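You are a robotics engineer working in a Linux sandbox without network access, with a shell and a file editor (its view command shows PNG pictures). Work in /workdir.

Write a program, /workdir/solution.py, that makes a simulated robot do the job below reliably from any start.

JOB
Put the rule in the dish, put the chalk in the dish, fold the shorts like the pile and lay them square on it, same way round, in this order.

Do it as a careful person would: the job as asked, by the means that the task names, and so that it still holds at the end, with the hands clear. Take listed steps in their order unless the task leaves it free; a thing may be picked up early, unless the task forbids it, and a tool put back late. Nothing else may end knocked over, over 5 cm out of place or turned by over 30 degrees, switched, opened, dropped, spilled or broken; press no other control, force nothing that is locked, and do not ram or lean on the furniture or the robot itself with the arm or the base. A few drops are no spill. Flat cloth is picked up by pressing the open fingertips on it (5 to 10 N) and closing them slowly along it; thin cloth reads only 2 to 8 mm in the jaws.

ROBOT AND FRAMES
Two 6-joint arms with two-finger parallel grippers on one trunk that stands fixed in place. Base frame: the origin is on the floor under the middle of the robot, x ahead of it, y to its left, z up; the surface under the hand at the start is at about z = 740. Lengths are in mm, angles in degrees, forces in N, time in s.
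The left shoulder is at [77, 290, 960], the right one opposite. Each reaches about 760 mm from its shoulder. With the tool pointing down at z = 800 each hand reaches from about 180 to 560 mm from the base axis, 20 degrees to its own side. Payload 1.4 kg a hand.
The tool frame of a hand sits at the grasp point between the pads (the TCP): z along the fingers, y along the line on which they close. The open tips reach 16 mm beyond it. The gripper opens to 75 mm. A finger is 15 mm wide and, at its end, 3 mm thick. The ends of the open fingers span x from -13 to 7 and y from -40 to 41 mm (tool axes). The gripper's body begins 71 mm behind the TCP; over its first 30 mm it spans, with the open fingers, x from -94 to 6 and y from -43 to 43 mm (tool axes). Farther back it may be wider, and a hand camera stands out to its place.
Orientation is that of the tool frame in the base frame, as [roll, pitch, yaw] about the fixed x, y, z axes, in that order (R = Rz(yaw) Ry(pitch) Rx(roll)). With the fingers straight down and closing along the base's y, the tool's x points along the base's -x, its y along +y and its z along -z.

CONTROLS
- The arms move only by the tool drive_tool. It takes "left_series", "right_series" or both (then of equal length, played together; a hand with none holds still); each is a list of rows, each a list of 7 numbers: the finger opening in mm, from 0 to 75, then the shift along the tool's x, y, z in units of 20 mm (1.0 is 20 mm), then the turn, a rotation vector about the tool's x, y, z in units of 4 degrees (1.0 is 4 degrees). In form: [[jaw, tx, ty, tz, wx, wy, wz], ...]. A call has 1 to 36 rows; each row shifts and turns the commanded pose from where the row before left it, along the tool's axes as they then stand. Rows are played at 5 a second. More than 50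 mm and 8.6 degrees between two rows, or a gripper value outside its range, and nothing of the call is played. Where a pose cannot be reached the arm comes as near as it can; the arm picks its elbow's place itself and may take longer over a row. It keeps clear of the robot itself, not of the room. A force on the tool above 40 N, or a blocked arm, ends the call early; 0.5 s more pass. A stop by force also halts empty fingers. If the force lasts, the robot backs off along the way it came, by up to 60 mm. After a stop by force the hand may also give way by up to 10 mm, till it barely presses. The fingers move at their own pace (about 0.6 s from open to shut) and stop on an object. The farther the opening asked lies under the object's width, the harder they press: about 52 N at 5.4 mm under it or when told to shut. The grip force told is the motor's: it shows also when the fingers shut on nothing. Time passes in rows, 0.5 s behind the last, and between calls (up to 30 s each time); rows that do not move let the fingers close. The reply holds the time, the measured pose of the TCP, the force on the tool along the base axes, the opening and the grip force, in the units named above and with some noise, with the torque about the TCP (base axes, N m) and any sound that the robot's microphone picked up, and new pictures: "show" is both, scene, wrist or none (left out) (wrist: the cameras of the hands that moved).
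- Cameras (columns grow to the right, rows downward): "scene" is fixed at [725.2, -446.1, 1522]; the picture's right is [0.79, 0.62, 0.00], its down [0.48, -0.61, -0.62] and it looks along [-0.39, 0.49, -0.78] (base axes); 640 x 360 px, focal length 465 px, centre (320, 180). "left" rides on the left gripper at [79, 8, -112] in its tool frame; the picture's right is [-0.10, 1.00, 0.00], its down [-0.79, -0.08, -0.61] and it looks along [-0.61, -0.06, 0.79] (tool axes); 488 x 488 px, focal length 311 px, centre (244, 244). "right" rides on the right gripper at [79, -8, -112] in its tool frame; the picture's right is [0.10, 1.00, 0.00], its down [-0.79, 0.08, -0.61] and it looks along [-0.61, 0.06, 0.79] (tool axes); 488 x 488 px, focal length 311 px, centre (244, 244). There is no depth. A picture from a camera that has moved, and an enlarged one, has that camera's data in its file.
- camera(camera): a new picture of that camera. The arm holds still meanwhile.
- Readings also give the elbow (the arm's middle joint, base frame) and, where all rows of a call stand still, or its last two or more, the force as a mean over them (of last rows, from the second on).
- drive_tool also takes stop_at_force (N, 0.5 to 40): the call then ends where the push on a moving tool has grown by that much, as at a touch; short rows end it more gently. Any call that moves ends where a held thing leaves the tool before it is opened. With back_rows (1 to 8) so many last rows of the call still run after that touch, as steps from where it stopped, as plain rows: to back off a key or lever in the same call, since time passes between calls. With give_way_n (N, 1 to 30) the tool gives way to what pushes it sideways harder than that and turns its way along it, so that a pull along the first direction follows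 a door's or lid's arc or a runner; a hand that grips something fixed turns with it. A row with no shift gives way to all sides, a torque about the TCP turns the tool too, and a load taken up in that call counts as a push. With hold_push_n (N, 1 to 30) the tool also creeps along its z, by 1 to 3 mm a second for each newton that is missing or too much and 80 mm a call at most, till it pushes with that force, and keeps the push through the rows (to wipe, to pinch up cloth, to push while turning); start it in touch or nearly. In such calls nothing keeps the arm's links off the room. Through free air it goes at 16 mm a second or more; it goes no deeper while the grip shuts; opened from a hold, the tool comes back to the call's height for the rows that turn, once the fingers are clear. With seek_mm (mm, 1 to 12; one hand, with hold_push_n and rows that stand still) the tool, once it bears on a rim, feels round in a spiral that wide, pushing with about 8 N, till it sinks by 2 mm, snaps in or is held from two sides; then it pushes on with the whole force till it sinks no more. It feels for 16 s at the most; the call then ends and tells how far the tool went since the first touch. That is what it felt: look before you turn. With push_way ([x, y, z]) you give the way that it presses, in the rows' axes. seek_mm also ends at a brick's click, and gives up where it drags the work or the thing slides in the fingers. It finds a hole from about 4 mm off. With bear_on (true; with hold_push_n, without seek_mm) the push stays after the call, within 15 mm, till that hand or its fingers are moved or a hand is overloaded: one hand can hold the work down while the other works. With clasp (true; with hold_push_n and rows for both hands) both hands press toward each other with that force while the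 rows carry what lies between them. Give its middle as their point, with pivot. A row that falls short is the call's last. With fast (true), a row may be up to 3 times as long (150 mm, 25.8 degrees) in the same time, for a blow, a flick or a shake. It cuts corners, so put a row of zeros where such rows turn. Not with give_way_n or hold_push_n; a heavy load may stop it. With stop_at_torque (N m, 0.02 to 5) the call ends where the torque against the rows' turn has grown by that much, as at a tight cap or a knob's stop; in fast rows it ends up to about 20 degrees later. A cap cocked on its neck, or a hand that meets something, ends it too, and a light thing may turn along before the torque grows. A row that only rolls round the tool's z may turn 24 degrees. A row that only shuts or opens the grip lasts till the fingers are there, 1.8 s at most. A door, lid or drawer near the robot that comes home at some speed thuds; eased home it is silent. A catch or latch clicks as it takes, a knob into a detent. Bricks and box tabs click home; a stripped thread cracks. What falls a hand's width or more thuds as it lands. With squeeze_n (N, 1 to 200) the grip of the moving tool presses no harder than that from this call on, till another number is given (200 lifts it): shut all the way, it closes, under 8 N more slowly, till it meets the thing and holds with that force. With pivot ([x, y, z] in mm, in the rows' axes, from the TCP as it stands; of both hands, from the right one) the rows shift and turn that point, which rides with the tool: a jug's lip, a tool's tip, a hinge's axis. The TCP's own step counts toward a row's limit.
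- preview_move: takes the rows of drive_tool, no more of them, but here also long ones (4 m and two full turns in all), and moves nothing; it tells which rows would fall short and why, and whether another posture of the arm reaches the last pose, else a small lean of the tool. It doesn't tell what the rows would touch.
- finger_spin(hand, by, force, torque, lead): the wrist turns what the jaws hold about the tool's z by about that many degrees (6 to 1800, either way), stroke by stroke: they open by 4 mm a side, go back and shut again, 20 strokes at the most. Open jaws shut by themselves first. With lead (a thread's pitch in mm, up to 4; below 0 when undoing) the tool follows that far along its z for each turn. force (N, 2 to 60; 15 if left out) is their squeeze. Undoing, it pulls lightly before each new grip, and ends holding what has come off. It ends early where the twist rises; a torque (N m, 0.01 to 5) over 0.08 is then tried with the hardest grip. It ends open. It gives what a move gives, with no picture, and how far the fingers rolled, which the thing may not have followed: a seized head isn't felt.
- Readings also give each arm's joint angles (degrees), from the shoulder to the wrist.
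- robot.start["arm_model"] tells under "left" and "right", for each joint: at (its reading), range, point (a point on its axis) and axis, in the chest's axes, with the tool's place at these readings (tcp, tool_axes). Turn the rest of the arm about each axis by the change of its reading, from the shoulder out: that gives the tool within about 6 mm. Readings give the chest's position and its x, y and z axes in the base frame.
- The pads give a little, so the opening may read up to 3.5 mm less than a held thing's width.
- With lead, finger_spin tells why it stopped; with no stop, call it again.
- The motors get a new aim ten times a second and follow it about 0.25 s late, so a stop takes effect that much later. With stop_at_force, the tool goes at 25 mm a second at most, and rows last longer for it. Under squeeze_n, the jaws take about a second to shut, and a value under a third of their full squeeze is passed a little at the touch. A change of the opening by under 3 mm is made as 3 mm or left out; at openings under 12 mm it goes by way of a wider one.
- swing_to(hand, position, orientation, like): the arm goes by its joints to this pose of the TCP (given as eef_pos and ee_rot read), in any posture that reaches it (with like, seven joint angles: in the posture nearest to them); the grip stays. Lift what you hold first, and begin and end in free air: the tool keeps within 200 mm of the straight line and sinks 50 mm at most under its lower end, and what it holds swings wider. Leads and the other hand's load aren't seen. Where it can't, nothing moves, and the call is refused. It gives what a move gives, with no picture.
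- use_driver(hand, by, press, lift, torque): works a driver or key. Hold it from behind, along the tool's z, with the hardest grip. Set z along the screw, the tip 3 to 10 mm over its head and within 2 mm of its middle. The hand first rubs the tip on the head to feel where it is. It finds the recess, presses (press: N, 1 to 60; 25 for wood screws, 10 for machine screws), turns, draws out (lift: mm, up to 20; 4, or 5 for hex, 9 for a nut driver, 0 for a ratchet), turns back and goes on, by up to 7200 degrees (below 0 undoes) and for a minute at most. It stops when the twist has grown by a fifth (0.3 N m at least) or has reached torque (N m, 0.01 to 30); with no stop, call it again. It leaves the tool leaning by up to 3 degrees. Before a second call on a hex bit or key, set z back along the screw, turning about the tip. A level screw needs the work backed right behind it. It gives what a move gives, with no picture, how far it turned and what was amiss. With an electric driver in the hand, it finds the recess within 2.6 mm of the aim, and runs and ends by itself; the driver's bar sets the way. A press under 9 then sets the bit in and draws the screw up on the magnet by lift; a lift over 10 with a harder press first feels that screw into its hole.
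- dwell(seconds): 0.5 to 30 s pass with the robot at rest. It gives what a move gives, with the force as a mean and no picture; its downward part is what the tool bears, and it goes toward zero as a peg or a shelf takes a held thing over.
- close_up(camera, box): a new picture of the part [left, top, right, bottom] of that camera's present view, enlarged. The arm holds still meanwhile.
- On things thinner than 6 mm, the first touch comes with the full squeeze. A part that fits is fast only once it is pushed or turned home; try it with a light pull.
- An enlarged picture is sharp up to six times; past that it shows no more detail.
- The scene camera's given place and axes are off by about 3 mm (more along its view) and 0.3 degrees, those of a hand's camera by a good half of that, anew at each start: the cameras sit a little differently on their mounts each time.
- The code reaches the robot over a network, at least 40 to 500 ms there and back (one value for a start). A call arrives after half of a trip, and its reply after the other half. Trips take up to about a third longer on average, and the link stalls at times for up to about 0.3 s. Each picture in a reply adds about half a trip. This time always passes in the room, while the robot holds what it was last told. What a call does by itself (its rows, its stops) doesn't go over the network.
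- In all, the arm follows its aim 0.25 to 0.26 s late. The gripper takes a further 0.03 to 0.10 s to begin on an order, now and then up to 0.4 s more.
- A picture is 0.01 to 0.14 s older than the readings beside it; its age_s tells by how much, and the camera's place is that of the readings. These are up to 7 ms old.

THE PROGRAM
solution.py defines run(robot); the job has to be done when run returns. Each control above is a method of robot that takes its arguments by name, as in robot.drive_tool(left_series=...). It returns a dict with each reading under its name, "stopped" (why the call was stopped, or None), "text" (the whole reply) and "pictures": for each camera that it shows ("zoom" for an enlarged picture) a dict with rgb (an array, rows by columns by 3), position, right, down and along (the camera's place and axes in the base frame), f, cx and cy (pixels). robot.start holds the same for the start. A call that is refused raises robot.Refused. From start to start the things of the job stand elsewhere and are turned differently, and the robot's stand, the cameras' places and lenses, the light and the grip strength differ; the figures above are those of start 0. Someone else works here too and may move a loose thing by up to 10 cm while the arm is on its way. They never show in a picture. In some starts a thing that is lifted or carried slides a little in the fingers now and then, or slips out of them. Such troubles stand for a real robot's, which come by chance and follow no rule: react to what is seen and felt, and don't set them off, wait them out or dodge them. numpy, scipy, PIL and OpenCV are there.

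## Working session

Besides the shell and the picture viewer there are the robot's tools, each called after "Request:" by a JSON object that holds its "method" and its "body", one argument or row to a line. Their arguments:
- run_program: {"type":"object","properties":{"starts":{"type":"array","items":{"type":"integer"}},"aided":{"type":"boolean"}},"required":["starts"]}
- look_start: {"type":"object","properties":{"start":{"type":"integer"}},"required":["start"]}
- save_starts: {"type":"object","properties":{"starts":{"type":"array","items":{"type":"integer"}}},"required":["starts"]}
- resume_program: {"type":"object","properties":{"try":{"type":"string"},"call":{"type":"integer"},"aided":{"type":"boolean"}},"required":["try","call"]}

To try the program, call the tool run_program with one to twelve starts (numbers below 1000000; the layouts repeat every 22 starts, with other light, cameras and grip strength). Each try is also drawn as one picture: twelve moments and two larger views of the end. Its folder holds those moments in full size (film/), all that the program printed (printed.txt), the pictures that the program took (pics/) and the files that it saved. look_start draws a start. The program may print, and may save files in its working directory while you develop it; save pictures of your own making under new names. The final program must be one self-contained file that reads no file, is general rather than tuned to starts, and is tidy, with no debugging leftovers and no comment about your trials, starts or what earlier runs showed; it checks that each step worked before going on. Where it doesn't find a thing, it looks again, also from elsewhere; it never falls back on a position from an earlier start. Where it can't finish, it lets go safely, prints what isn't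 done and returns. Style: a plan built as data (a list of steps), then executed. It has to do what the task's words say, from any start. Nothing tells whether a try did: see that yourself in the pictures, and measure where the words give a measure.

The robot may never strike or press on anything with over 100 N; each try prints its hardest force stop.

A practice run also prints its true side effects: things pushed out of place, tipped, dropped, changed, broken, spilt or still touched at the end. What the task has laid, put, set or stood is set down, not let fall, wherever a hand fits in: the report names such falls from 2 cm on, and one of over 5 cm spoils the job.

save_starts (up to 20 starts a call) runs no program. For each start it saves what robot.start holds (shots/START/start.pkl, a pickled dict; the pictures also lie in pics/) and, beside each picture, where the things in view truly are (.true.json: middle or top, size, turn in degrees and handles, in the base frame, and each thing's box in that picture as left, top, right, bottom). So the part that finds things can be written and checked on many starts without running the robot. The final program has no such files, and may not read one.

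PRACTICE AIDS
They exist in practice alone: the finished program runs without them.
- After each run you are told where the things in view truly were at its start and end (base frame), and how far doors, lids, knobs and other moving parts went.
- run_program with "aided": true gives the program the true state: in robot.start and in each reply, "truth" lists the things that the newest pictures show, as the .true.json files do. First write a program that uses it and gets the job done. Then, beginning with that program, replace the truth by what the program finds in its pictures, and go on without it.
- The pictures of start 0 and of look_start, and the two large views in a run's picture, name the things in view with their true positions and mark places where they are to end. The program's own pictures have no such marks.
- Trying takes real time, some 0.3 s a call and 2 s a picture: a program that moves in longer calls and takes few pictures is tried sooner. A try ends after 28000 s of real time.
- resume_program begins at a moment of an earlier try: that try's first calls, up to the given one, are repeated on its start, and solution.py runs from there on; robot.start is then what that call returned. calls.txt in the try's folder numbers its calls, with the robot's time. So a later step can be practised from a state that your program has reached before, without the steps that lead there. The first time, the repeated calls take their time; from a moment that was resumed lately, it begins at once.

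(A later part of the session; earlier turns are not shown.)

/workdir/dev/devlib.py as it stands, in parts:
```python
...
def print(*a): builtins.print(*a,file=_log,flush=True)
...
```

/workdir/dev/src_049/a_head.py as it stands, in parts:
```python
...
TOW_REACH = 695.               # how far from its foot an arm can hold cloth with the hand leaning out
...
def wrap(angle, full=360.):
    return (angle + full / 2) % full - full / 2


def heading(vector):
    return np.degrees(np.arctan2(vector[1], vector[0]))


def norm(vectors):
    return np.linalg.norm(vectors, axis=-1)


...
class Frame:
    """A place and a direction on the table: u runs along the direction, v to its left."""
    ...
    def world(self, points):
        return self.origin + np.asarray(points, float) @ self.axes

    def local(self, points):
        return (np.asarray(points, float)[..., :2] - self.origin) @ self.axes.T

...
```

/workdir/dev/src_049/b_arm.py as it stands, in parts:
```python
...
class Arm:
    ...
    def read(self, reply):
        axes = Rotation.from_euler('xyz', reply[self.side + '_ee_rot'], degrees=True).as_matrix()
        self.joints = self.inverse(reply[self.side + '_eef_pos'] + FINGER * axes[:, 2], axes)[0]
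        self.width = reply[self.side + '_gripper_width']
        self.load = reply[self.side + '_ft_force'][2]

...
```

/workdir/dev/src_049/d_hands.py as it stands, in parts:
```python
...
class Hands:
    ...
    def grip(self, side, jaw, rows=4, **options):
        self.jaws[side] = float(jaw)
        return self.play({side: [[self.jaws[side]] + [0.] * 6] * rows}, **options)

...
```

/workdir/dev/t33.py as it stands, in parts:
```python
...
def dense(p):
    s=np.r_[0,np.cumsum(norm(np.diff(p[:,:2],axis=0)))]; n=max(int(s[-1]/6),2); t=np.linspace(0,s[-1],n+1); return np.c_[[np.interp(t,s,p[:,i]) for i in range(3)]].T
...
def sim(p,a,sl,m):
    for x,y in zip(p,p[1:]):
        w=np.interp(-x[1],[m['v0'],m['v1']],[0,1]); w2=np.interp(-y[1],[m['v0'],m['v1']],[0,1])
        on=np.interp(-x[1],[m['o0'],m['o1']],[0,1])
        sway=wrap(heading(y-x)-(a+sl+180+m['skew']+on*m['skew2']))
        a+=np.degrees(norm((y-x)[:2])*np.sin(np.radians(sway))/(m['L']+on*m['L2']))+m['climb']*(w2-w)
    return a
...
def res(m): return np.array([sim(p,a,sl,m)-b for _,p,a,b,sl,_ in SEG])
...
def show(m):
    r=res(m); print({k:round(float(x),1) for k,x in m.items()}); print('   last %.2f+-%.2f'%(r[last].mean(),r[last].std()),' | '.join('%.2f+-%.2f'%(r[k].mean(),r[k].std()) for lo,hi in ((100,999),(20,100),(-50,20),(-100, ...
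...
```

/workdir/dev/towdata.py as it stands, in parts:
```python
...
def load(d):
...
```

```bash
cd /workdir && cat dev/towdata.py dev/t36.py dev/off.py
```

```text
exec(open('/workdir/dev/off.py').read())
import re
def load(d):
    txt=open(d+'/my.txt').read()
    if 'LAID' not in txt or 'S2 result' not in txt and 'resumed' not in txt: return
    L=pickle.load(open(d+'/log.pkl','rb'))
    m=re.search(r'checkpoint lay_on_pile call (\d+) clock ([\d.]+)',txt)
    k=[i for i,c in enumerate(L) if abs(c[2].get('clock',0)-float(m[2]))<.06][0]; base=int(m[1])-k
    piles=[t for c in L for t in c[2].get('truth',[]) if t['name']=='folded shorts' and t['centre'][2]>756]
    if norm(np.subtract(piles[0]['centre'],piles[-1]['centre']))>15: return
    f=Frame(piles[-1]['centre'][:2],piles[-1]['yaw']+90).moved(139,158.5)
    tows={int(m[1])-base:(float(m[2]),float(m[3]),int(m[4])) for m in re.finditer(r'tow (\d+) grip \[ *(\S+) +(\S+) *\] to go (\d+)',txt)}
    tracks={int(m[1])-base:np.array([float(m[2]),float(m[3])]) for m in re.finditer(r'track (\d+) F\(.*?\) -> F\((\S+) (\S+)',txt)}
    first,last=min(tows),max(tows); path=[]; obs=[]; tip=None; T=None
    P=lambda t:f.local(np.array(t['own_corners']+[t['neck']]+t['corners']))
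    for i,(n,kw,r) in enumerate(L[:k]):
        if 'true_tips' in r and 'right_series' in kw:
            new=r['true_tips']['right'][0]; R=Rotation.from_euler('xyz',r['right_ee_rot'],degrees=True).as_matrix()
            if i>first and kw['right_series'][0][0]==0:
                pts=[np.zeros(3)]; p=np.zeros(3); A=R.copy()
                for row in kw['right_series'][::-1]:
                    A=A@Rotation.from_rotvec(-4*np.array(row[4:]),degrees=True).as_matrix(); p=p-A@(20*np.array(row[1:4])); pts.append(p+16*(A[:,2]-R[:,2]))
                pts=new+np.array(pts[::-1]); pts+=(tip-pts[0])*np.linspace(1,0,len(pts))[:,None]; path+=list(pts[1:])
            if i<=first or kw['right_series'][0][0]==0: tip=new
            if i<=first: path=[tip]
        for t in r.get('truth',[]):
            if t['name']=='work shorts': T=t
        if i in tows and i in tracks: obs.append((len(path)-1,P(T),f.local(tracks[i])))
    Tend=[t for c in L for t in c[2].get('truth',[]) if t['name']=='work shorts'][-1]
    path=np.array(path); path=np.c_[f.local(path),path[:,2]-740]
    est=re.search(r'pile est \[ *(\S+) +(\S+) *\] (\S+)',txt)
    return dict(name=d.split('/')[-1],path=path,obs=obs,end=P(Tend),grip=np.array(tows[last][:2]),est=np.array([float(x) for x in est.groups()]),pile=(f.origin,f.angle))
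if __name__=='__main__':
    D=[x for a in sys.argv[1:] for d in sorted(glob.glob('/workdir/runs/%s_start*'%a)) for x in [load(d)] if x]
    pickle.dump(D,open('/workdir/dev/tows.pkl','wb')); print(len(D))
src=open('/workdir/dev/t33.py').read().split("show(base)")[0]; exec(src)
base.update(v0=65,v1=165)
keys=['L','skew','climb']
x=least_squares(lambda x:res({**base,**dict(zip(keys,x))})*(1+1.5*last),[base[k] for k in keys],x_scale=[30,2,2]).x
show({**base,**dict(zip(keys,x))}); show({**base,'L':240,'skew':8.5,'climb':-7.5})
import pickle,glob,sys,time,os
exec(''.join(open(f).read() for f in sorted(glob.glob('/workdir/src/*.py'))))
np.set_printoptions(precision=1,suppress=True,linewidth=200)
OUT=gaussian_filter1d(np.load('/workdir/dev/outline.npy').astype(float),1.5,axis=0,mode='wrap')
_t=np.roll(OUT,-3,0)-np.roll(OUT,3,0); _t/=norm(_t)[:,None]; ON=np.c_[_t[:,1],-_t[:,0]]; ON*=np.sign((ON*(OUT-OUT.mean(0))).sum())
def spheres(arm,q):
    tip,R=arm.forward(q); P=[]
    m=START['arm_model'][arm.side]; pts=np.array(m['point'])[[0,1,3,4,5,6]]+[0,0,960]
    for i in (1,2,3):
        T,t,_=chain(arm.screws[:i+1],(q-arm.home_joints)[:i+1]); P.append(T@pts[i]+t)
    w=tip+R@arm.wrist; p=tip-16*R[:,2]
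    seg=lambda a,b,n:a+(b-a)*np.linspace(0,1,n)[:,None]
    T=lambda x:p+np.array(x,float)@R.T
    parts=[(seg(P[0],P[1],7),60),(seg(P[1],P[2],7),55),(seg(P[2],w,3),70),(T([[-44,0,-130]]),55),(T([[-66,0,-90],[-22,0,-90]]),48),(T([[82,0,-120]]),35),(T([[35,0,-125]]),20),(T([[0,0,0],[-10,0,-40]]),22)]
    return np.vstack([a for a,_ in parts]),np.concatenate([[r]*len(a) for a,r in parts])
def gap(arms,ql,qr):
    (a,ra),(b,rb)=spheres(arms['left'],ql),spheres(arms['right'],qr)
    return (norm(a[:,None]-b[None])-ra[:,None]-rb[None]).min()
START=pickle.load(open('/workdir/shots/0/start.pkl','rb'))
def camera_of(side,tip,R):
    s=1 if side=='left' else -1
    pos=tip+R@np.array([79,8*s,-128.]); ax=R@np.array([[-.1*s,1,0],[-.79,-.08*s,-.61],[-.61,-.06*s,.79]]).T
    return pos,ax
def visible(side,tip,R,P):
    pos,ax=camera_of(side,tip,R); c=(P-pos)@ax; uv=244+311*c[:,:2]/np.maximum(c[:,2:],1)
    ok=(c[:,2]>10)&(uv[:,0]>8)&(uv[:,0]<480)&(uv[:,1]>8)&((uv[:,1]<195)|((abs(uv[:,0]-244)<60)&(uv[:,1]<335))|((abs(uv[:,0]-244)>100)&(uv[:,1]<195+(abs(uv[:,0]-244)-100)*1.1)))
    return ok,pos
```

```bash
cd /workdir && cat dev/t33.py; python3 dev/towdata.py 042 043 049 050
```

```text
exec(open('/workdir/dev/off.py').read())
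D=pickle.load(open('/workdir/dev/tows.pkl','rb'))
def dense(p):
    s=np.r_[0,np.cumsum(norm(np.diff(p[:,:2],axis=0)))]; n=max(int(s[-1]/6),2); t=np.linspace(0,s[-1],n+1); return np.c_[[np.interp(t,s,p[:,i]) for i in range(3)]].T
SEG=[]
for d in D:
    sl=heading(-d['grip']); O=[(i,P) for i,P,_ in d['obs']]+[(len(d['path'])-1,d['end'])]
    for k,((i,P),(j,Q)) in enumerate(zip(O,O[1:])):
        if k==0: continue
        a=heading(P[4]-d['path'][i,:2])-sl; b=heading(Q[4]-d['path'][j,:2])-sl
        SEG.append((d['name'],dense(d['path'][i:j+1]),a,b,sl,k==len(O)-2))
def sim(p,a,sl,m):
    for x,y in zip(p,p[1:]):
        w=np.interp(-x[1],[m['v0'],m['v1']],[0,1]); w2=np.interp(-y[1],[m['v0'],m['v1']],[0,1])
        on=np.interp(-x[1],[m['o0'],m['o1']],[0,1])
        sway=wrap(heading(y-x)-(a+sl+180+m['skew']+on*m['skew2']))
        a+=np.degrees(norm((y-x)[:2])*np.sin(np.radians(sway))/(m['L']+on*m['L2']))+m['climb']*(w2-w)
    return a
base=dict(L=210,L2=0,skew=6,skew2=0,climb=-6,v0=20,v1=160,o0=60,o1=160)
def res(m): return np.array([sim(p,a,sl,m)-b for _,p,a,b,sl,_ in SEG])
last=np.array([s[5] for s in SEG]); v=np.array([s[1][0,1] for s in SEG])
def show(m):
    r=res(m); print({k:round(float(x),1) for k,x in m.items()}); print('   last %.2f+-%.2f'%(r[last].mean(),r[last].std()),' | '.join('%.2f+-%.2f'%(r[k].mean(),r[k].std()) for lo,hi in ((100,999),(20,100),(-50,20),(-100,-50),(-200,-100)) for k in [~last&(v>lo)&(v<=hi)]))
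show(base)
for keys in (['L','skew','climb'],['L','skew','climb','L2'],['L','skew','climb','L2','skew2'],['L','skew','climb','L2','skew2','v0','v1']):
    x=least_squares(lambda x:res({**base,**dict(zip(keys,x))})*(1+last),[base[k] for k in keys],x_scale=[{'L':30,'L2':30,'v0':30,'v1':30}.get(k,2) for k in keys],diff_step=None).x
    m={**base,**dict(zip(keys,x))}; show(m)
print(res(m)[last])
# body against diagonal
for d in D:
    E=d['end']; sl=heading(-d['grip']); a=heading(E[4]-d['path'][-1,:2])-sl
    C=E[5:]; sp=C[np.argmax(C@[-1,1])]; p=dense(d['path']); 
    print(d['name'],'diag %.1f'%a,'waist %.1f'%(heading(E[4]-E[2])-90-a),'spine %.1f'%(heading(E[4]-sp)-a),'last pull %.0f'%wrap(heading(p[-1]-p[-7])-sl-180),'%.0f'%wrap(heading(p[-1]-p[-17])-sl-180),'neck',E[4].round(),'tip',d['path'][-1].round(),'grip',d['grip'].round(),'est',d['est'])
48
```

```bash
cd /workdir && cat > dev/t45.py <<'E'
src=open('/workdir/dev/t33.py').read().split("show(base)")[0]; exec(src)
m={**base,'v0':65,'v1':165,'L':238,'skew':8.5,'climb':-8}
R=[]
for d in D:
    E=d['end']; sl=heading(-d['grip']); tipe=d['path'][-1,:2]; diag=heading(E[4]-tipe)-sl
    C=E[5:]; sp=C[np.argmax(C@[-1,1])]; nk=C[np.argmax(C@[1,1])]; body=(heading(E[4]-E[2])-90+heading(nk-sp))/2
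    i,P,est=d['obs'][-1]; p=dense(d['path'][i:]); a_true=heading(P[4]-p[0,:2])-sl; a_est=heading(est-p[0,:2])-sl
    off0=np.median([heading(Q[4]-d['path'][k,:2])-heading(e-d['path'][k,:2]) for k,Q,e in d['obs'][1:6]])
    txt=open('/workdir/runs/'+d['name']+'/my.txt').read(); import re
    goal=float(re.findall(r'to go \d+ angle \S+ end (\S+)',txt)[-1])+d['est'][2]
    pe,pt=sim(p,a_est,sl,m),sim(p,a_true,sl,m)
    sway=lambda a,b: wrap(heading(p[b]-p[a])-(diag+sl+180+8.5))
    R.append([a_true-a_est,off0,pe-goal,diag-pt,body-diag,body-goal,sway(-8,-1),sway(-17,-8),sway(0,7)])
    print('%-12s'%d['name'],np.array(R[-1]))
R=np.array(R); print('watch err, early, path-plan, model err, body-diag, total, sways'); 
for k in (slice(0,24),slice(24,48)): print(R[k].mean(0),R[k].std(0))
np.set_printoptions(precision=2); print(np.corrcoef(R.T))
E
python3 dev/t45.py
```

```text
042_start11  [  0.6  -1.2   2.2  -0.4   3.1   5.2  26.1   8.7 -18.5]
042_start12  [  4.6  -1.1  -1.2   3.    2.    6.6  11.8  17.9 -69.3]
042_start14  [  0.3   0.4   0.3   1.2   0.    1.7 -11.4 -23.2 -12.3]
042_start16  [  1.6  -0.7  -0.4  -0.6   1.6   1.5 -22.6   0.7 -33.3]
042_start17  [ -0.1  -0.5   0.3  -1.3   2.9   1.9 -14.9 -13.1  -9.7]
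042_start18  [ -0.    0.9   0.2  -1.9   0.9  -0.8 -21.5 -19.3 -13.5]
042_start19  [  1.9   0.3  -0.4  -0.3   2.    2.4  -5.6  -8.1 -24.3]
042_start4   [  1.    0.1   1.6  -0.8   2.    3.4 -19.  -15.8 -11.6]
042_start40  [  1.1   0.2  -0.1  -2.2   2.3   0.8 -10.8  -4.2 -44.4]
042_start62  [  1.2  -0.1   0.6  -1.4   2.2   2.2 -22.  -13.  -31.5]
042_start7   [ -0.8  -0.7  -0.3  -2.6   3.   -0.2   5.5   6.7 -25.5]
042_start9   [  0.4  -1.    2.3  -1.7   4.9   5.7  24.1  -9.4 -30.2]
043_start0   [ 0.8  0.5  0.9 -0.4  0.2  1.1  4.9 -7.7  1.3]
043_start12  [ -2.1  -1.1   0.3   0.3   2.1   1.5 -10.4  -6.3 -37.1]
043_start15  [  1.1   0.6   1.   -1.4   2.7   2.9  -6.8 -13.2 -14.9]
043_start17  [  1.6  -0.5  -0.1  -1.8   1.7   0.7 -13.9 -15.8 -15.8]
043_start19  [  0.7   0.6   0.6  -1.7   3.    2.2   4.1 -16.1  -9.1]
043_start2   [  1.   -0.2   0.8  -1.1   1.7   2.    1.8 -14.  -27.7]
043_start20  [  0.4  -0.2  -0.9  -1.1  -0.7  -2.6 -26.9  -1.4 -13.4]
043_start21  [ -0.5  -0.3  -0.9  -2.4   0.2  -3.4 -30.6   4.9 -14.1]
043_start40  [  0.3  -0.   -0.6   2.3   3.2   5.1 -37.7 -44.1 -25.4]
043_start5   [  0.9   2.2   0.9  -1.9   1.5   0.9  10.   -7.3 -27.7]
043_start7   [  0.1   0.1   1.1  -1.9   0.7  -0.   10.2  -3.9 -21. ]
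043_start9   [  1.2  -0.1   1.8   0.    2.3   4.8  24.7 -13.4 -20.9]
049_start0   [  1.4   0.    1.3  -0.5   1.6   3.2   7.7 -20.6  -6.8]
049_start12  [ -1.2  -1.9   1.2   3.6   5.3   9.4 -12.3 -58.8 -26.6]
049_start15  [  0.6  -0.    1.   -0.9   1.    1.5  -2.6 -20.1 -18.8]
049_start17  [  0.9  -0.6  -0.8  -4.2   4.   -0.5 -22.4  30.6   4.3]
049_start19  [  1.4   0.6   1.1   0.3   2.    4.2  -2.1 -22.6 -16. ]
049_start2   [  0.7  -0.4   2.1   1.6   3.9   8.    3.  -38.2 -10.6]
049_start20  [  0.7   0.    0.7  -2.2   2.    0.8 -12.1  -1.3  -4. ]
049_start21  [  0.1   0.   -0.8  -2.9   1.1  -2.5 -28.7   4.  -11.4]
049_start40  [  0.5   0.    0.8   0.1   2.    3.2 -21.9 -38.4 -13.5]
049_start5   [  0.4   1.7   0.7  -0.8   1.1   1.2  10.9  -6.8 -25.8]
049_start7   [ -0.3  -0.1   0.7  -2.6   0.4  -1.6  11.  -15.  -17. ]
049_start9   [  0.1  -0.6   2.4  -0.3   4.2   6.3  22.8  -6.9 -31.8]
050_start0   [ 1.4  0.6  0.8 -2.1  0.2 -0.3 -3.5 -7.  -6.8]
050_start12  [ -3.1  -1.1   0.2   5.8   3.6   7.7 -11.3 -29.4 -43.4]
050_start15  [  1.    0.8   0.1   0.4   0.2   1.4 -19.1 -25.6 -22.5]
050_start17  [ -1.2  -0.9   2.8  -1.5   4.7   5.4   2.8 -34.1  -8.8]
050_start19  [  1.7   0.1   0.8   0.6   4.4   6.6  15.1  -4.1 -16.9]
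050_start2   [  0.7  -0.    1.1  -0.7   0.2   1.1  -4.  -11.4 -35. ]
050_start20  [ -0.   -0.2  -0.4  -0.3   2.1   1.4 -25.7 -16.  -21.3]
050_start21  [ -0.5   0.2   0.1   0.   -0.5  -0.6 -39.6 -28.  -16.6]
050_start40  [  1.2  -0.3   0.8  -1.4   2.3   2.4 -14.9 -29.5 -22. ]
050_start5   [  1.2   1.9   0.9  -1.6   1.    0.9  -5.2 -23.2  -9. ]
050_start7   [ -0.4  -0.3   1.5  -0.4   1.2   2.1  29.7 -15.5 -16.8]
050_start9   [  1.8   0.1   4.4   1.7   2.2   9.2  33.5  -1.4 -35.1]
watch err, early, path-plan, model err, body-diag, total, sways
[  0.7  -0.1   0.4  -0.8   1.9   1.9  -5.5  -8.8 -22.9] [ 1.2  0.7  0.9  1.4  1.2  2.4 17.5 12.  14. ]
[  0.4  -0.    1.   -0.3   2.1   2.9  -3.7 -17.5 -18. ] [ 1.1  0.8  1.1  2.1  1.6  3.4 18.1 17.4 10.9]
[[ 1.    0.27 -0.04 -0.11 -0.13  0.08  0.19  0.34 -0.14]
 [ 0.27  1.   -0.02 -0.31 -0.51 -0.38 -0.03 -0.01  0.28]
 [-0.04 -0.02  1.    0.13  0.33  0.58  0.68 -0.24  0.06]
 [-0.11 -0.31  0.13  1.    0.24  0.73  0.07 -0.48 -0.48]
 [-0.13 -0.51  0.33  0.24  1.    0.71  0.26 -0.15 -0.14]
 [ 0.08 -0.38  0.58  0.73  0.71  1.    0.45 -0.37 -0.36]
 [ 0.19 -0.03  0.68  0.07  0.26  0.45  1.    0.21 -0.19]
 [ 0.34 -0.01 -0.24 -0.48 -0.15 -0.37  0.21  1.   -0.1 ]
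 [-0.14  0.28  0.06 -0.48 -0.14 -0.36 -0.19 -0.1   1.  ]]
```

```bash
cd /workdir && cat >> dev/t45.py <<'E'
print('-----')
lay=np.array([int(d['name'].split('start')[1])%22 for d in D]); new=np.arange(48)>=24
def fit(X,y,tag):
    A=np.c_[np.ones(len(y)),new,X]; c=np.linalg.lstsq(A,y,rcond=None)[0]
    cv=np.zeros(len(y))
    for l in set(lay):
        k=lay!=l; cv[~k]=y[~k]-A[~k]@np.linalg.lstsq(A[k],y[k],rcond=None)[0]
    print(tag,c,'res %.2f cv %.2f'%((y-A@c).std(),cv.std()),'worst',np.abs(cv).max().round(1))
y=R[:,5]; fit(np.zeros((48,0)),y,'none'); S=np.sin(np.radians(R[:,6:9])); fit(S,y,'sways')
F=[]
for d in D:
    sl=heading(-d['grip']); i,P,est=d['obs'][-1]; p=dense(d['path'][i:]); a=heading(est-p[0,:2])-sl; f=np.zeros(4); 
    for x,z in zip(p,p[1:]):
        sw=wrap(heading(z-x)-(a+sl+180+8.5)); t=np.degrees(norm((z-x)[:2])*np.sin(np.radians(sw))/238)
        f[np.searchsorted([-215,-185,-150],x[1])]+=t; a=sim([x,z],a,sl,m)
    F.append(np.r_[f,heading(est-p[0,:2])-sl,sl,norm(d['grip']),d['pile'][1],norm(d['path'][-1,:2]-d['grip']-[1,-9])])
F=np.array(F); print(F.mean(0),F.std(0))
fit(F[:,:4],y,'turn by v'); fit(F[:,[0,4]],y,'last turn, start angle'); fit(F[:,[0,4,5]],y,'+slant'); fit(F[:,[0,4,6]],y,'+len'); fit(np.c_[S[:,0],F[:,4]],y,'last sway, start angle')
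fit(np.c_[S[:,0],F[:,4]],R[:,2],'path-plan'); fit(np.c_[S[:,0],F[:,4]],R[:,3],'model'); fit(np.c_[S[:,0],F[:,4]],R[:,4],'body')
for d,f,r in zip(D,F,R): print(d['name'],f,'tip-grip',d['path'][-1,:2]-d['grip']-d['est'][:2],'total %.1f'%r[5])
E
python3 dev/t45.py | sed -n '/-----/,$p'
```

```text
-----
none [1.9  1.04] res 2.91 cv 3.10 worst 6.9
sways [-0.3   0.53  4.71 -5.19 -4.93] res 2.10 cv 2.63 worst 6.8
[ -2.33  -3.4   -4.72  -0.92  10.74  44.55 347.65  -0.21  12.89] [5.36 4.51 3.38 1.32 5.66 0.87 5.47 7.12 5.44]
turn by v [ 0.42  0.82  0.04 -0.2  -0.16 -0.25] res 2.79 cv 3.54 worst 9.0
last turn, start angle [-0.54  0.74  0.28  0.3 ] res 2.64 cv 3.13 worst 8.6
+slant [ 3.12  0.75  0.28  0.3  -0.08] res 2.64 cv 3.38 worst 8.9
+len [-42.6    0.61   0.31   0.33   0.12] res 2.56 cv 3.10 worst 7.9
last sway, start angle [-1.41  0.42  9.02  0.4 ] res 1.89 cv 2.21 worst 5.2
path-plan [0.04 0.42 3.09 0.06] res 0.69 cv 0.82 worst 2.9
model [-3.33  0.15  3.56  0.27] res 1.25 cv 1.48 worst 4.3
body [1.03 0.03 2.45 0.11] res 1.29 cv 1.46 worst 4.0
042_start11 [  2.74   4.26  -4.64  -3.61   3.5   43.39 349.94   7.     8.73] tip-grip [-4.5  -4.58] total 5.2
042_start12 [  1.05   4.56 -18.75   0.    10.64  44.13 344.68 -18.    10.93] tip-grip [-4.5  -2.06] total 6.6
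042_start14 [ -1.62  -6.94  -5.77  -3.64  18.5   43.71 355.55  -5.    14.2 ] tip-grip [-6.65  1.29] total 1.7
042_start16 [ -5.56  -0.79 -10.07   0.    14.36  44.88 343.65  -6.    11.65] tip-grip [-8.65  0.52] total 1.5
042_start17 [ -3.56  -5.23  -4.93   0.    12.34  44.85 352.78  -3.    18.63] tip-grip [-10.4    4.15] total 1.9
042_start18 [ -7.    -4.73  -3.06   0.    13.07  44.09 350.98  -7.    12.72] tip-grip [-8.19  0.36] total -0.8
042_start19 [ -1.08  -0.43  -7.02   0.     6.    43.39 352.14   2.    12.82] tip-grip [-10.68   3.78] total 2.4
042_start4 [ -6.47  -3.35  -4.14   0.    13.61  43.71 347.35  -5.     6.22] tip-grip [-5.1  -3.62] total 3.4
042_start40 [ -2.38   0.    -8.92   0.     8.65  44.62 347.41  -7.    14.05] tip-grip [-8.7   2.21] total 0.8
042_start62 [ -6.05 -10.05   0.     0.    14.53  44.61 354.69  -7.    11.72] tip-grip [-7.34 -0.57] total 2.2
042_start7 [  0.5    1.12  -6.55  -1.73   6.2   44.73 357.23   3.    12.03] tip-grip [-5.91 -0.39] total -0.2
042_start9 [  3.96  -1.9   -6.42  -1.48   5.71  45.13 355.04   6.    10.12] tip-grip [-6.71 -0.41] total 5.7
043_start0 [  0.75  -0.31  -1.08  -0.25   3.08  45.21 345.07   4.    10.19] tip-grip [-3.35 -0.03] total 1.1
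043_start12 [ -1.9   -1.88 -10.62   0.    13.42  44.83 342.52 -18.     9.72] tip-grip [-2.08 -2.48] total 1.5
043_start15 [ -1.12  -3.58  -6.02  -1.64  12.95  45.7  340.92   1.    10.46] tip-grip [-3.49 -0.44] total 2.9
043_start17 [ -2.72  -4.3   -4.47   0.     9.08  44.17 343.41  -3.    18.59] tip-grip [-10.22   5.18] total 0.7
043_start19 [  0.22  -3.41  -3.5    0.     5.53  44.86 347.33   2.    11.31] tip-grip [-8.56  2.65] total 2.2
043_start2 [  0.78  -1.22  -8.78   0.     9.1   44.49 336.45   7.    10.21] tip-grip [-3.13 -3.  ] total 2.0
043_start20 [ -4.28  -0.94  -4.12  -1.78   9.86  43.24 331.08   2.    18.84] tip-grip [-10.04   4.89] total -2.6
043_start21 [ -6.77  -0.32  -4.38  -2.35  12.56  44.05 345.19   5.    14.01] tip-grip [-9.17  2.  ] total -3.4
043_start40 [-23.04  -5.55   0.     0.    26.79  45.83 348.14  -7.    17.47] tip-grip [-11.65   4.5 ] total 5.1
043_start5 [  1.85  -1.86  -4.57  -4.02   7.58  46.42 344.96   8.    11.19] tip-grip [-9.67  6.64] total 0.9
043_start7 [  1.62  -0.55  -5.57  -1.26   6.37  45.37 349.88   3.     8.79] tip-grip [-3.32 -3.42] total -0.0
043_start9 [  3.07  -0.37  -4.91  -1.75   3.8   44.09 346.67   6.     9.88] tip-grip [-7.35  2.18] total 4.8
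049_start0 [  0.9   -0.56  -5.38  -1.15   7.68  44.21 348.5    4.     9.57] tip-grip [-2.83  0.02] total 3.2
049_start12 [-16.15  -5.96   0.     0.    22.07  44.04 355.16 -18.     9.78] tip-grip [-1.88 -3.6 ] total 9.4
049_start15 [ -0.35  -4.78  -4.73   0.     8.96  44.54 348.62   1.     9.81] tip-grip [-3.17 -1.19] total 1.5
049_start17 [ -4.78  -0.98  -1.     0.     4.83  44.38 342.12  -3.    19.21] tip-grip [-10.86   5.17] total -0.5
049_start19 [  0.28  -4.56  -9.15  -3.77  18.2   44.51 341.19   2.     9.42] tip-grip [-7.62  1.01] total 4.2
049_start2 [  1.22  -9.74  -2.25   0.    10.54  44.75 352.99   7.     9.59] tip-grip [-1.96 -2.75] total 8.0
049_start20 [ -3.84  -0.04  -2.3    0.     5.3   45.56 347.49   2.    15.78] tip-grip [-7.94  3.15] total 0.8
049_start21 [ -6.13  -1.04  -3.1   -2.8   12.22  43.47 350.28   5.    14.22] tip-grip [-9.12  1.8 ] total -2.5
049_start40 [-13.51  -4.99   0.     0.    16.98  45.47 354.48  -7.    13.72] tip-grip [-8.27  2.03] total 3.2
049_start5 [  1.78   0.33  -5.49  -2.78   5.44  45.78 345.88   8.    10.49] tip-grip [-9.29  4.39] total 1.2
049_start7 [  1.59  -3.64  -4.31   0.     5.12  45.82 355.57   3.    10.87] tip-grip [-3.99 -0.75] total -1.6
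049_start9 [  3.09  -0.73  -4.66  -3.86   7.07  44.51 345.08   6.     8.43] tip-grip [-4.14 -0.57] total 6.3
050_start0 [ -1.06  -2.09  -2.74   0.     8.43  44.11 353.6    4.     7.69] tip-grip [  7.09 -10.53] total -0.3
050_start12 [ -1.19 -22.39   0.     0.    25.05  42.96 341.89 -18.     2.95] tip-grip [  7.32 -13.53] total 7.7
050_start15 [ -2.99  -8.23  -4.08   0.    11.74  44.1  349.35   1.    23.8 ] tip-grip [-13.78   8.84] total 1.4
050_start17 [ -1.78 -13.64  -4.97   0.    18.33  43.13 346.24  -3.    24.89] tip-grip [-15.    10.87] total 5.4
050_start19 [  3.56  -1.53  -1.8   -1.16   2.89  44.54 355.4    2.     7.26] tip-grip [ 0.34 -9.42] total 6.6
050_start2 [ -1.63  -3.11  -7.08   0.    13.34  44.07 342.64   7.     9.46] tip-grip [  7.05 -13.7 ] total 1.1
050_start20 [ -4.52  -5.08  -6.4    0.    11.52  45.35 338.5    2.    29.42] tip-grip [-16.91  13.57] total 1.4
050_start21 [ -8.84  -9.37  -2.1    0.    16.36  43.25 344.17   5.    24.04] tip-grip [-15.74  10.05] total -0.6
050_start40 [ -9.69  -6.9    0.     0.    17.47  45.63 351.1   -7.     3.05] tip-grip [  2.64 -10.42] total 2.4
050_start5 [ -0.67  -6.51  -3.93   0.     8.04  45.6  345.86   8.    19.49] tip-grip [-18.75   8.44] total 0.9
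050_start7 [  3.85  -0.59  -5.01  -2.17   2.9   46.13 352.07   3.    19.83] tip-grip [-12.86   5.37] total 2.1
050_start9 [  6.08   0.91  -7.91  -2.91   7.95  43.1  346.11   6.    11.22] tip-grip [  5.73 -13.22] total 9.2
```

```bash
cd /workdir && cat > dev/t46.py <<'E'
src=open('/workdir/dev/t33.py').read().split("show(base)")[0]; exec(src)
m0={**base,'v0':65,'v1':165,'L':238,'skew':8.5,'climb':-8,'o0':65,'o1':165,'off':2,'el':0,'n':8}
X=[]
for d in D:
    E=d['end']; sl=heading(-d['grip']); C=E[5:]; sp=C[np.argmax(C@[-1,1])]; nk=C[np.argmax(C@[1,1])]; body=(heading(E[4]-E[2])-90+heading(nk-sp))/2
    i,P,est=d['obs'][-1]; p=dense(d['path'][i:]); X.append((p,heading(est-p[0,:2])-sl,sl,body))
lay=np.array([int(d['name'].split('start')[1])%22 for d in D])
def fin(m):
    r=[]
    for p,a,sl,b in X:
        e=sim(p,a,sl,m); r.append(e+m['off']+m['el']*np.sin(np.radians(wrap(heading(p[-1]-p[-m['n']])-(e+sl+180+m['skew']))))-b)
    return np.array(r)
sc={'L':30,'L2':30}
print('base',fin(m0).mean().round(2),fin(m0).std().round(2))
for keys in (['off'],['off','L2'],['off','el'],['off','L2','el'],['off','L2','el','skew2'],['off','L2','el','climb'],['off','L2','climb']):
    def fit(k): return {**m0,**dict(zip(keys,least_squares(lambda x:fin({**m0,**dict(zip(keys,x))})[k],[m0[q] for q in keys],x_scale=[sc.get(q,2) for q in keys],max_nfev=12).x))}
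    m=fit(lay>=0); cv=np.zeros(len(X))
    for g in range(4):
        k=lay%4!=g; cv[~k]=fin(fit(k))[~k]
    print({k:round(m[k],1) for k in keys},'res %.2f cv %.2f worst %.1f'%(fin(m).std(),cv.std(),abs(fin(m)).max())); 
    r=res(m); print('     others',' | '.join('%.2f+-%.2f'%(r[k].mean(),r[k].std()) for lo,hi in ((100,999),(20,100),(-50,20),(-100,-50),(-200,-100)) for k in [~last&(v>lo)&(v<=hi)]))
E
time python3 dev/t46.py
```

```text
base 0.28 2.5
{'off': np.float64(1.7)} res 2.50 cv 2.54 worst 6.5
     others -0.30+-1.11 | -0.40+-1.64 | 0.67+-1.67 | 0.03+-1.06 | 0.24+-0.95
{'off': np.float64(1.0), 'L2': np.float64(22.1)} res 2.46 cv 2.72 worst 6.2
     others -0.30+-1.11 | -0.40+-1.64 | 0.68+-1.67 | 0.20+-1.06 | 0.63+-0.99
{'off': np.float64(1.9), 'el': np.float64(2.6)} res 2.36 cv 2.57 worst 6.7
     others -0.30+-1.11 | -0.40+-1.64 | 0.67+-1.67 | 0.03+-1.06 | 0.24+-0.95
{'off': np.float64(-1.4), 'L2': np.float64(209.9), 'el': np.float64(8.3)} res 1.74 cv 1.96 worst 4.9
     others -0.30+-1.11 | -0.40+-1.64 | 0.77+-1.62 | 1.33+-1.17 | 2.67+-1.22
{'off': np.float64(4.7), 'L2': np.float64(139.2), 'el': np.float64(8.5), 'skew2': np.float64(22.3)} res 1.68 cv 1.92 worst 4.8
     others -0.30+-1.11 | -0.40+-1.64 | 0.65+-1.69 | -0.16+-1.05 | 0.03+-1.17
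{'off': np.float64(-0.9), 'L2': np.float64(192.6), 'el': np.float64(8.4), 'climb': np.float64(-11.4)} res 1.72 cv 1.96 worst 4.8
     others -0.30+-1.11 | -0.40+-1.64 | 0.36+-1.80 | -0.13+-1.11 | 1.47+-1.43
{'off': np.float64(1.5), 'L2': np.float64(14.9), 'climb': np.float64(-11.1)} res 2.45 cv 2.83 worst 5.9
     others -0.30+-1.11 | -0.40+-1.64 | 0.32+-1.84 | -1.07+-1.04 | -0.43+-1.13
real	0m16.664s
user	0m16.778s
sys	0m0.059s
```

```bash
cd /workdir && cat > dev/t47.py <<'E'
exec(open('/workdir/dev/off.py').read())
import math
D=pickle.load(open('/workdir/dev/tows.pkl','rb'))
def dense(p):
    s=np.r_[0,np.cumsum(norm(np.diff(p[:,:2],axis=0)))]; n=max(int(s[-1]/8),2); t=np.linspace(0,s[-1],n+1); return np.c_[[np.interp(t,s,p[:,i]) for i in range(3)]].T
RUNS=[]
for d in D:
    sl=heading(-d['grip']); O=[(i,P) for i,P,_ in d['obs']]+[(len(d['path'])-1,d['end'])]; S=[]
    for (i,P),(j,Q) in zip(O,O[1:]):
        p=dense(d['path'][i:j+1]); st=[(heading(y-x)-sl-180,norm((y-x)[:2]),x[1],y[1]) for x,y in zip(p,p[1:])]
        C=Q[5:]; sp=C[np.argmax(C@[-1,1])]; nk=C[np.argmax(C@[1,1])]
        S.append((st,heading(P[4]-p[0,:2])-sl,heading(Q[4]-p[-1,:2])-sl,(heading(Q[4]-Q[2])-90+heading(nk-sp))/2))
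    RUNS.append(S)
ramp=lambda x,a,b: min(max((x-a)/(b-a),0),1)
def step(a,e,st,m):
    h,ds,v0,v1=st; on=ramp(-v0,m['v0'],m['v1']); s=math.sin(math.radians(h-a-m['skew']-on*m['skew2']))
    de=((m['k']+on*m['k2'])*s-e)*(1-math.exp(-ds/m['tau']))
    return a+de+math.degrees(ds*s/(m['L']+on*m['L2']))+m['climb']*(ramp(-v1,m['v0'],m['v1'])-on),e+de
def res(m):
    r=[]
    for S in RUNS:
        e=0
        for k,(st,a,b,body) in enumerate(S):
            for s in st: a,e=step(a,e,s,m)
            if k: r.append((a-b,k==len(S)-1,st[0][2],a-body,e))
    return np.array(r)
m0=dict(L=238,L2=0,skew=8.5,skew2=0,climb=-8,v0=65,v1=165,k=0,k2=0,tau=30)
def show(m):
    R=res(m); r,last,v=R[:,0],R[:,1]>0,R[:,2]; print({k:round(float(x),1) for k,x in m.items()})
    c=np.polyfit(R[last,4]+1e-9*np.random.randn(48),R[last,3],1)
    print('   last %.2f+-%.2f'%(r[last].mean(),r[last].std()),'body %.2f+-%.2f'%(R[last,3].mean(),R[last,3].std()),'slope %.2f'%c[0],' | '.join('%.2f+-%.2f'%(r[k].mean(),r[k].std()) for lo,hi in ((100,999),(20,100),(-50,20),(-100,-50),(-200,-100)) for k in [~last&(v>lo)&(v<=hi)]))
if __name__=='__main__':
  show(m0)
  for keys in (['L','skew','climb'],['L','skew','climb','k'],['L','skew','climb','k','tau'],['L','skew','climb','k','tau','L2','k2'],['L','skew','climb','k','tau','L2','k2','skew2','v0','v1']):
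    def f(x):
        R=res({**m0,**dict(zip(keys,x))}); return R[:,0]*(1+R[:,1])
    x=least_squares(f,[m0[k]+(k=='k') for k in keys],x_scale=[{'L':30,'L2':30,'v0':30,'v1':30,'tau':10}.get(k,2) for k in keys],max_nfev=25).x
    show({**m0,**dict(zip(keys,x))})
E
time python3 dev/t47.py
```

```text
{'L': 238.0, 'L2': 0.0, 'skew': 8.5, 'skew2': 0.0, 'climb': -8.0, 'v0': 65.0, 'v1': 165.0, 'k': 0.0, 'k2': 0.0, 'tau': 30.0}
   last 0.56+-1.77 body -1.44+-2.52 slope -526625100.82 -0.27+-1.11 | -0.39+-1.64 | 0.65+-1.68 | -0.01+-1.06 | 0.21+-0.96
{'L': 235.8, 'L2': 0.0, 'skew': 9.2, 'skew2': 0.0, 'climb': -8.0, 'v0': 65.0, 'v1': 165.0, 'k': 0.0, 'k2': 0.0, 'tau': 30.0}
   last 0.19+-1.78 body -1.82+-2.53 slope 598542907.19 -0.36+-1.11 | -0.54+-1.64 | 0.47+-1.68 | -0.21+-1.06 | 0.02+-0.96
{'L': 236.0, 'L2': 0.0, 'skew': 9.1, 'skew2': 0.0, 'climb': -8.0, 'v0': 65.0, 'v1': 165.0, 'k': -0.1, 'k2': 0.0, 'tau': 30.0}
   last 0.17+-1.78 body -1.83+-2.54 slope 13.48 -0.35+-1.11 | -0.51+-1.64 | 0.50+-1.68 | -0.19+-1.06 | 0.02+-0.96
{'L': 235.7, 'L2': 0.0, 'skew': 9.1, 'skew2': 0.0, 'climb': -8.1, 'v0': 65.0, 'v1': 165.0, 'k': -0.4, 'k2': 0.0, 'tau': 72.3}
   last 0.15+-1.79 body -1.86+-2.54 slope 1.22 -0.34+-1.11 | -0.45+-1.65 | 0.56+-1.68 | -0.18+-1.06 | 0.02+-0.96
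{'L': 191.4, 'L2': 111.5, 'skew': 13.9, 'skew2': 0.0, 'climb': -2.9, 'v0': 65.0, 'v1': 165.0, 'k': -7.3, 'k2': 14.7, 'tau': 62.8}
   last 0.09+-1.30 body -1.91+-1.93 slope -0.15 -0.07+-1.20 | -0.39+-1.71 | 0.39+-1.47 | 0.23+-1.18 | -0.27+-0.89
{'L': 242.1, 'L2': 111.2, 'skew': 6.7, 'skew2': 18.3, 'climb': -2.4, 'v0': -3.7, 'v1': 129.1, 'k': -2.2, 'k2': 14.2, 'tau': 73.4}
   last -0.02+-1.22 body -2.02+-1.75 slope -0.11 -0.01+-1.09 | 0.01+-1.66 | -0.08+-1.62 | 0.20+-1.09 | 0.28+-0.93
real	0m4.152s
user	0m4.294s
sys	0m0.056s
```

```bash
cd /workdir && cat > dev/t48.py <<'E'
src=open('/workdir/dev/t47.py').read().split("if __name__")[0]; exec(src)
from multiprocessing import Pool
TRUE=[{'L': 242.1, 'L2': 111.2, 'skew': 6.7, 'skew2': 18.3, 'climb': -2.4, 'v0': -3.7, 'v1': 129.1, 'k': -2.2, 'k2': 14.2, 'tau': 73.4},
      {'L': 191.4, 'L2': 111.5, 'skew': 13.9, 'skew2': 0.0, 'climb': -2.9, 'v0': 65.0, 'v1': 165.0, 'k': -7.3, 'k2': 14.7, 'tau': 62.8}]
corners = np.array([[0, 0], [-280, 0], [-280, -290], [0, -200]])
def plan(start, angle, grip, goal, base, o):
    vs=np.linspace(goal.local(start)[1], grip[1], 31)
    climb = np.diff(np.interp(vs, [-165, -65], [o['climb'], 0])); on=np.interp(vs[1:],[-130,0],[1,0])
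    stiff=np.interp(vs[1:],[o['w0'],o['w1']],[o['late'],0])
    def tow(choice):
        length, sways = choice[0] / 30, np.interp(np.linspace(0, 4, 30), range(5), choice[1:])
        turns = climb + np.degrees(length * np.sin(np.radians(sways)) / (238+o['L2']*on))
        pulls = np.radians(angle + np.cumsum(turns) - turns / 2 + heading(grip) + 8.5 + o['skew2']*on + sways)
        return start + length * np.cumsum(np.c_[np.cos(pulls), np.sin(pulls)], axis=0), angle + np.cumsum(turns), sways
    def faults(choice):
        points, angles, sways = tow(choice)
        misses = Frame(points[-1], angles[-1]).world(corners - grip) - goal.world(corners)
        u, v = goal.local(points).T
        foul = np.maximum(o['hem'] - u, 0) * np.interp(v, [-70, -30, 10, 50], [0, 1, 1, 0])
        return np.r_[misses.ravel(), choice[1:] / 14, np.diff(choice[1:]) / 20, foul / 4, np.maximum(norm(points - base) - TOW_REACH, 0) / 2, (sways-o['s0'])*stiff*np.sqrt(choice[0]/30/100)]
    first = np.r_[norm(goal.world(grip) - start) + 1, np.zeros(5)]
    return tow(least_squares(faults, first, bounds=([0] + [-55] * 5, [2000] + [55] * 5), x_scale=10.).x)[:2]
def one(args):
    k,o=args; d=D[k]; rng=np.random.default_rng(k); m=TRUE[k%2 if o.get('m') is None else o['m']]
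    P=Frame(*d['pile']); base=P.local([77+20,-290]); sl=heading(-d['grip']); tip=d['path'][0,:2]; grip=Frame([0,0],sl).world([-norm(d['grip'])-4,0])
    a=heading(d['obs'][0][1][4]-tip)-sl; e=0; goal=Frame(o['goal'][:2],o['goal'][2]); est=a; path=[tip]; noise=rng.normal(size=(30,4)); cross=[]
    for it in range(20):
        if norm(Frame(tip,est).world(-grip))>110: est=a+noise[it,0]*1.0
        pts,angs=plan(tip,est,grip,goal,base,o); pace=norm(pts[1]-pts[0]); n=30 if pace*30<70 else int(min(70/pace,15))
        seg=pts[:n]+np.linspace(0,1,n)[:,None]*noise[it,1:3]*(2 if n==30 else 3)
        for q in seg:
            a,e=step(a,e,(heading(q-tip)-sl-180,norm(q-tip),tip[1],q[1]),m); tip=q; path.append(tip)
        a+=noise[it,3]*.9*np.sqrt(pace*n/70)*(1 if tip[1]>-130 else .6); est=angs[n-1]
        if n==30: break
    path=dense(np.c_[path,np.zeros(len(path))]); F=Frame(Frame(tip,a).world(-d['grip']),a+2)
    miss=F.world(corners)-corners
    return np.r_[a+2,miss.mean(0),np.sqrt((miss**2).sum(1).mean()),wrap(heading(path[-1]-path[-6])-(a+sl+180+8.5)),np.interp(30,-path[:,1],path[:,0])]
O=dict(climb=-8,L2=0,skew2=0,late=0,w0=-200,w1=-100,s0=0,hem=-45,goal=(1,-9,-2))
def ev(**kw):
    with Pool(os.cpu_count()) as p: R=np.array(p.map(one,[(k,{**O,**kw}) for k in range(len(D))]))
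    c=R[:,:3]-R[:,:3].mean(0); rms=np.sqrt(c[:,1]**2+c[:,2]**2+(np.radians(c[:,0])*185)**2)
    print(kw,'\n    mean',R.mean(0),'sd',R.std(0),'centred rms %.1f max %.1f'%(np.sqrt((rms**2).mean()),rms.max()),'ang range',R[:,0].min().round(1),R[:,0].max().round(1),flush=True); return R
if __name__=='__main__':
    print(os.cpu_count())
    for a in sys.argv[1:]: ev(**eval('dict(%s)'%a))
E
time python3 dev/t48.py "" "late=.15" "late=.4" "L2=200" "L2=200,late=.15" "L2=200,late=.4" "L2=110,skew2=18,climb=-2.4,late=.15,s0=-18"
```

```text
2
{} 
    mean [ -0.1  -1.3 -12.1  14.2 -11.4 -44.6] sd [ 1.9  3.2  3.8  3.3 17.9  2.8] centred rms 7.9 max 18.0 ang range -3.5 4.6
{'late': 0.15} 
    mean [ -0.3  -0.7 -12.7  14.4  -9.7 -41.3] sd [ 1.8  3.   3.6  3.5 14.9  9.5] centred rms 7.4 max 13.7 ang range -3.5 3.2
{'late': 0.4} 
    mean [ -1.3   1.  -14.8  16.   -3.1 -25.8] sd [ 1.3  2.6  3.   3.6 13.  20.1] centred rms 5.7 max 14.1 ang range -3.3 2.2
{'L2': 200} 
    mean [ -6.8   6.  -24.   35.   23.9  43. ] sd [ 3.8  8.6  9.  14.1 27.1 34.5] centred rms 17.4 max 37.2 ang range -13.3 2.0
{'L2': 200, 'late': 0.15} 
    mean [ -3.9  -2.2 -16.3  25.4  34.3  46. ] sd [ 4.3  9.6  9.9 13.4 20.8 31.4] centred rms 19.6 max 42.3 ang range -13.0 3.2
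{'L2': 200, 'late': 0.4} 
    mean [ -3.7  -5.  -13.8  25.8  33.7  58.5] sd [ 4.5 10.2  9.7 10.8 17.7 32.6] centred rms 20.2 max 38.8 ang range -12.2 3.7
{'L2': 110, 'skew2': 18, 'climb': -2.4, 'late': 0.15, 's0': -18} 
    mean [  4.   -8.8  -3.   19.5  35.8 -31.2] sd [ 3.1  7.   6.2  8.2 24.8 22.3] centred rms 13.6 max 35.4 ang range -3.1 9.4
real	0m26.543s
user	0m50.159s
sys	0m0.195s
```

```bash
cd /workdir && time python3 dev/t48.py "late=.3" "late=.6" "late=.9" "late=.4,s0=-8" "late=.6,s0=-8" "late=.6,s0=-12" "late=.9,s0=-10" "late=.6,w0=-230,w1=-170" "late=1.2,w0=-230,w1=-170"  "late=1.2,w0=-230,w1=-170,s0=-8" "late=.6,w0=-250,w1=-50" "late=.6,w0=-250,w1=-50,s0=-8" "late=1,w0=-250,w1=-130,s0=-8"
```

```text
2
{'late': 0.3} 
    mean [ -0.9   0.2 -13.8  14.9  -4.9 -31.6] sd [ 1.4  2.6  3.   3.5 11.9 18.5] centred rms 6.0 max 12.9 ang range -3.3 2.2
{'late': 0.6} 
    mean [ -1.4   1.6 -15.3  16.6   2.1 -18.3] sd [ 1.2  2.4  3.5  4.  12.8 20.5] centred rms 5.8 max 14.4 ang range -3.6 1.8
{'late': 0.9} 
    mean [ -1.9   2.2 -16.5  18.2   3.4 -11.9] sd [ 1.2  2.7  3.3  4.2 10.5 20.5] centred rms 5.8 max 12.9 ang range -4.6 1.3
{'late': 0.4, 's0': -8} 
    mean [ -1.    0.6 -14.1  15.2  -8.8 -33.3] sd [ 1.3  2.6  2.9  3.4 10.2 18.9] centred rms 5.7 max 13.5 ang range -3.2 2.2
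{'late': 0.6, 's0': -8} 
    mean [ -1.4   1.3 -15.1  16.4  -6.7 -28.6] sd [ 1.2  2.6  2.9  3.3 11.  20.3] centred rms 5.4 max 14.1 ang range -3.5 2.1
{'late': 0.6, 's0': -12} 
    mean [ -1.2   1.  -14.6  15.8 -10.4 -32.8] sd [ 1.3  2.7  3.   3.6  8.3 19.2] centred rms 5.7 max 14.6 ang range -4.2 2.2
{'late': 0.9, 's0': -10} 
    mean [ -1.6   1.7 -15.6  17.1  -6.8 -27.4] sd [ 1.3  2.8  3.5  4.2  8.9 20. ] centred rms 6.0 max 14.5 ang range -4.7 2.0
{'late': 0.6, 'w0': -230, 'w1': -170} 
    mean [  0.1  -1.3 -11.8  12.9  -1.7 -32.4] sd [ 1.3  2.8  2.9  2.8  6.6 18.1] centred rms 5.9 max 14.4 ang range -2.2 3.5
{'late': 1.2, 'w0': -230, 'w1': -170} 
    mean [ -0.5  -0.2 -13.   14.1   0.8 -21.1] sd [ 1.3  2.9  3.4  3.4  5.2 21.6] centred rms 6.1 max 15.6 ang range -3.1 3.2
{'late': 1.2, 'w0': -230, 'w1': -170, 's0': -8} 
    mean [ -0.4  -0.4 -12.8  13.8  -7.  -30.5] sd [ 1.2  2.9  2.8  2.9  4.4 20.9] centred rms 5.7 max 14.8 ang range -3.0 3.1
{'late': 0.6, 'w0': -250, 'w1': -50} 
    mean [ -1.5   1.8 -15.4  16.8   1.2 -24. ] sd [ 1.2  2.4  3.2  3.9 13.3 18.2] centred rms 5.7 max 13.9 ang range -3.7 1.8
{'late': 0.6, 'w0': -250, 'w1': -50, 's0': -8} 
    mean [ -1.3   1.2 -15.   16.3  -5.9 -31.9] sd [ 1.2  2.5  2.8  3.3 10.  17.5] centred rms 5.4 max 13.7 ang range -3.2 2.0
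{'late': 1, 'w0': -250, 'w1': -130, 's0': -8} 
    mean [ -0.9   0.6 -13.9  15.   -7.  -28.7] sd [ 1.3  2.7  3.3  3.6  6.5 21.4] centred rms 6.0 max 16.0 ang range -3.5 2.9
real	0m37.217s
user	1m12.573s
sys	0m0.231s
```

```bash
cd /workdir && cat > dev/t49.py <<'E'
exec(open('/workdir/dev/off.py').read())
import re
A=[]
for d in sorted(glob.glob('/workdir/runs/049_start*')):
    txt=open(d+'/my.txt').read(); L=pickle.load(open(d+'/log.pkl','rb'))
    tows=[(int(m[1]),float(m[2])) for m in re.finditer(r'tow (\d+) grip .* angle (\S+)',txt)]; out=[]
    for n,a in tows:
        p,q=L[n+1][2]['true_tips']['right']; out.append(Frame([0,0],a+225).local(p-q).round().astype(int).tolist()+[int((p-q)[2])])
    print(d[-8:],out[-6:])
E
python3 dev/t49.py
```

```text
9_start0 [[1, 4, -9], [-6, 1, -11], [-9, -2, -11], [-5, 3, -5], [-12, -2, -11], [-10, 4, -5]]
_start12 [[-5, 5, -6], [-3, 4, -7], [-8, -2, -19], [-5, 4, -12], [-10, -3, -13], [-13, -3, -11]]
_start15 [[-4, 2, -6], [-10, -2, -13], [-5, 1, -6], [-8, 0, -5], [-6, -1, -4], [-8, 0, -3]]
_start17 [[-8, -5, -12], [-8, -5, -6], [-10, -1, -3], [-21, -9, -12], [-17, -5, -8], [-14, 5, -5]]
_start19 [[0, 0, -7], [-3, 1, -5], [-4, 2, -5], [-5, 1, -5], [-4, 2, -4], [-12, 1, -8]]
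9_start2 [[-4, 2, -4], [-5, 2, -5], [-9, 1, -8], [-6, 5, 0], [-8, 2, -7], [-8, 3, 1]]
_start20 [[-7, -1, -10], [-10, -4, -14], [-9, -4, -10], [-13, -5, -10], [-15, -1, -7], [-13, 1, -10]]
_start21 [[-3, -2, -5], [-1, 1, -5], [-9, -7, -17], [-8, -5, -11], [-9, -4, -9], [-3, 2, -4]]
_start40 [[-3, 1, -16], [-8, -2, -15], [-9, -3, -13], [-9, -1, -13], [-12, -2, -11], [-10, -1, -11]]
9_start5 [[-9, -5, -16], [-6, -1, -6], [-8, -3, -9], [-6, -1, -4], [-11, -4, -7], [-10, 0, -7]]
9_start7 [[-2, 0, -6], [-6, -2, -14], [-4, 2, -4], [-5, 1, -4], [-10, -2, -6], [-7, 3, -3]]
9_start9 [[-6, 4, -11], [-11, 0, -13], [-12, -1, -12], [-9, 4, -6], [-9, 4, -5], [-13, -1, -7]]
```

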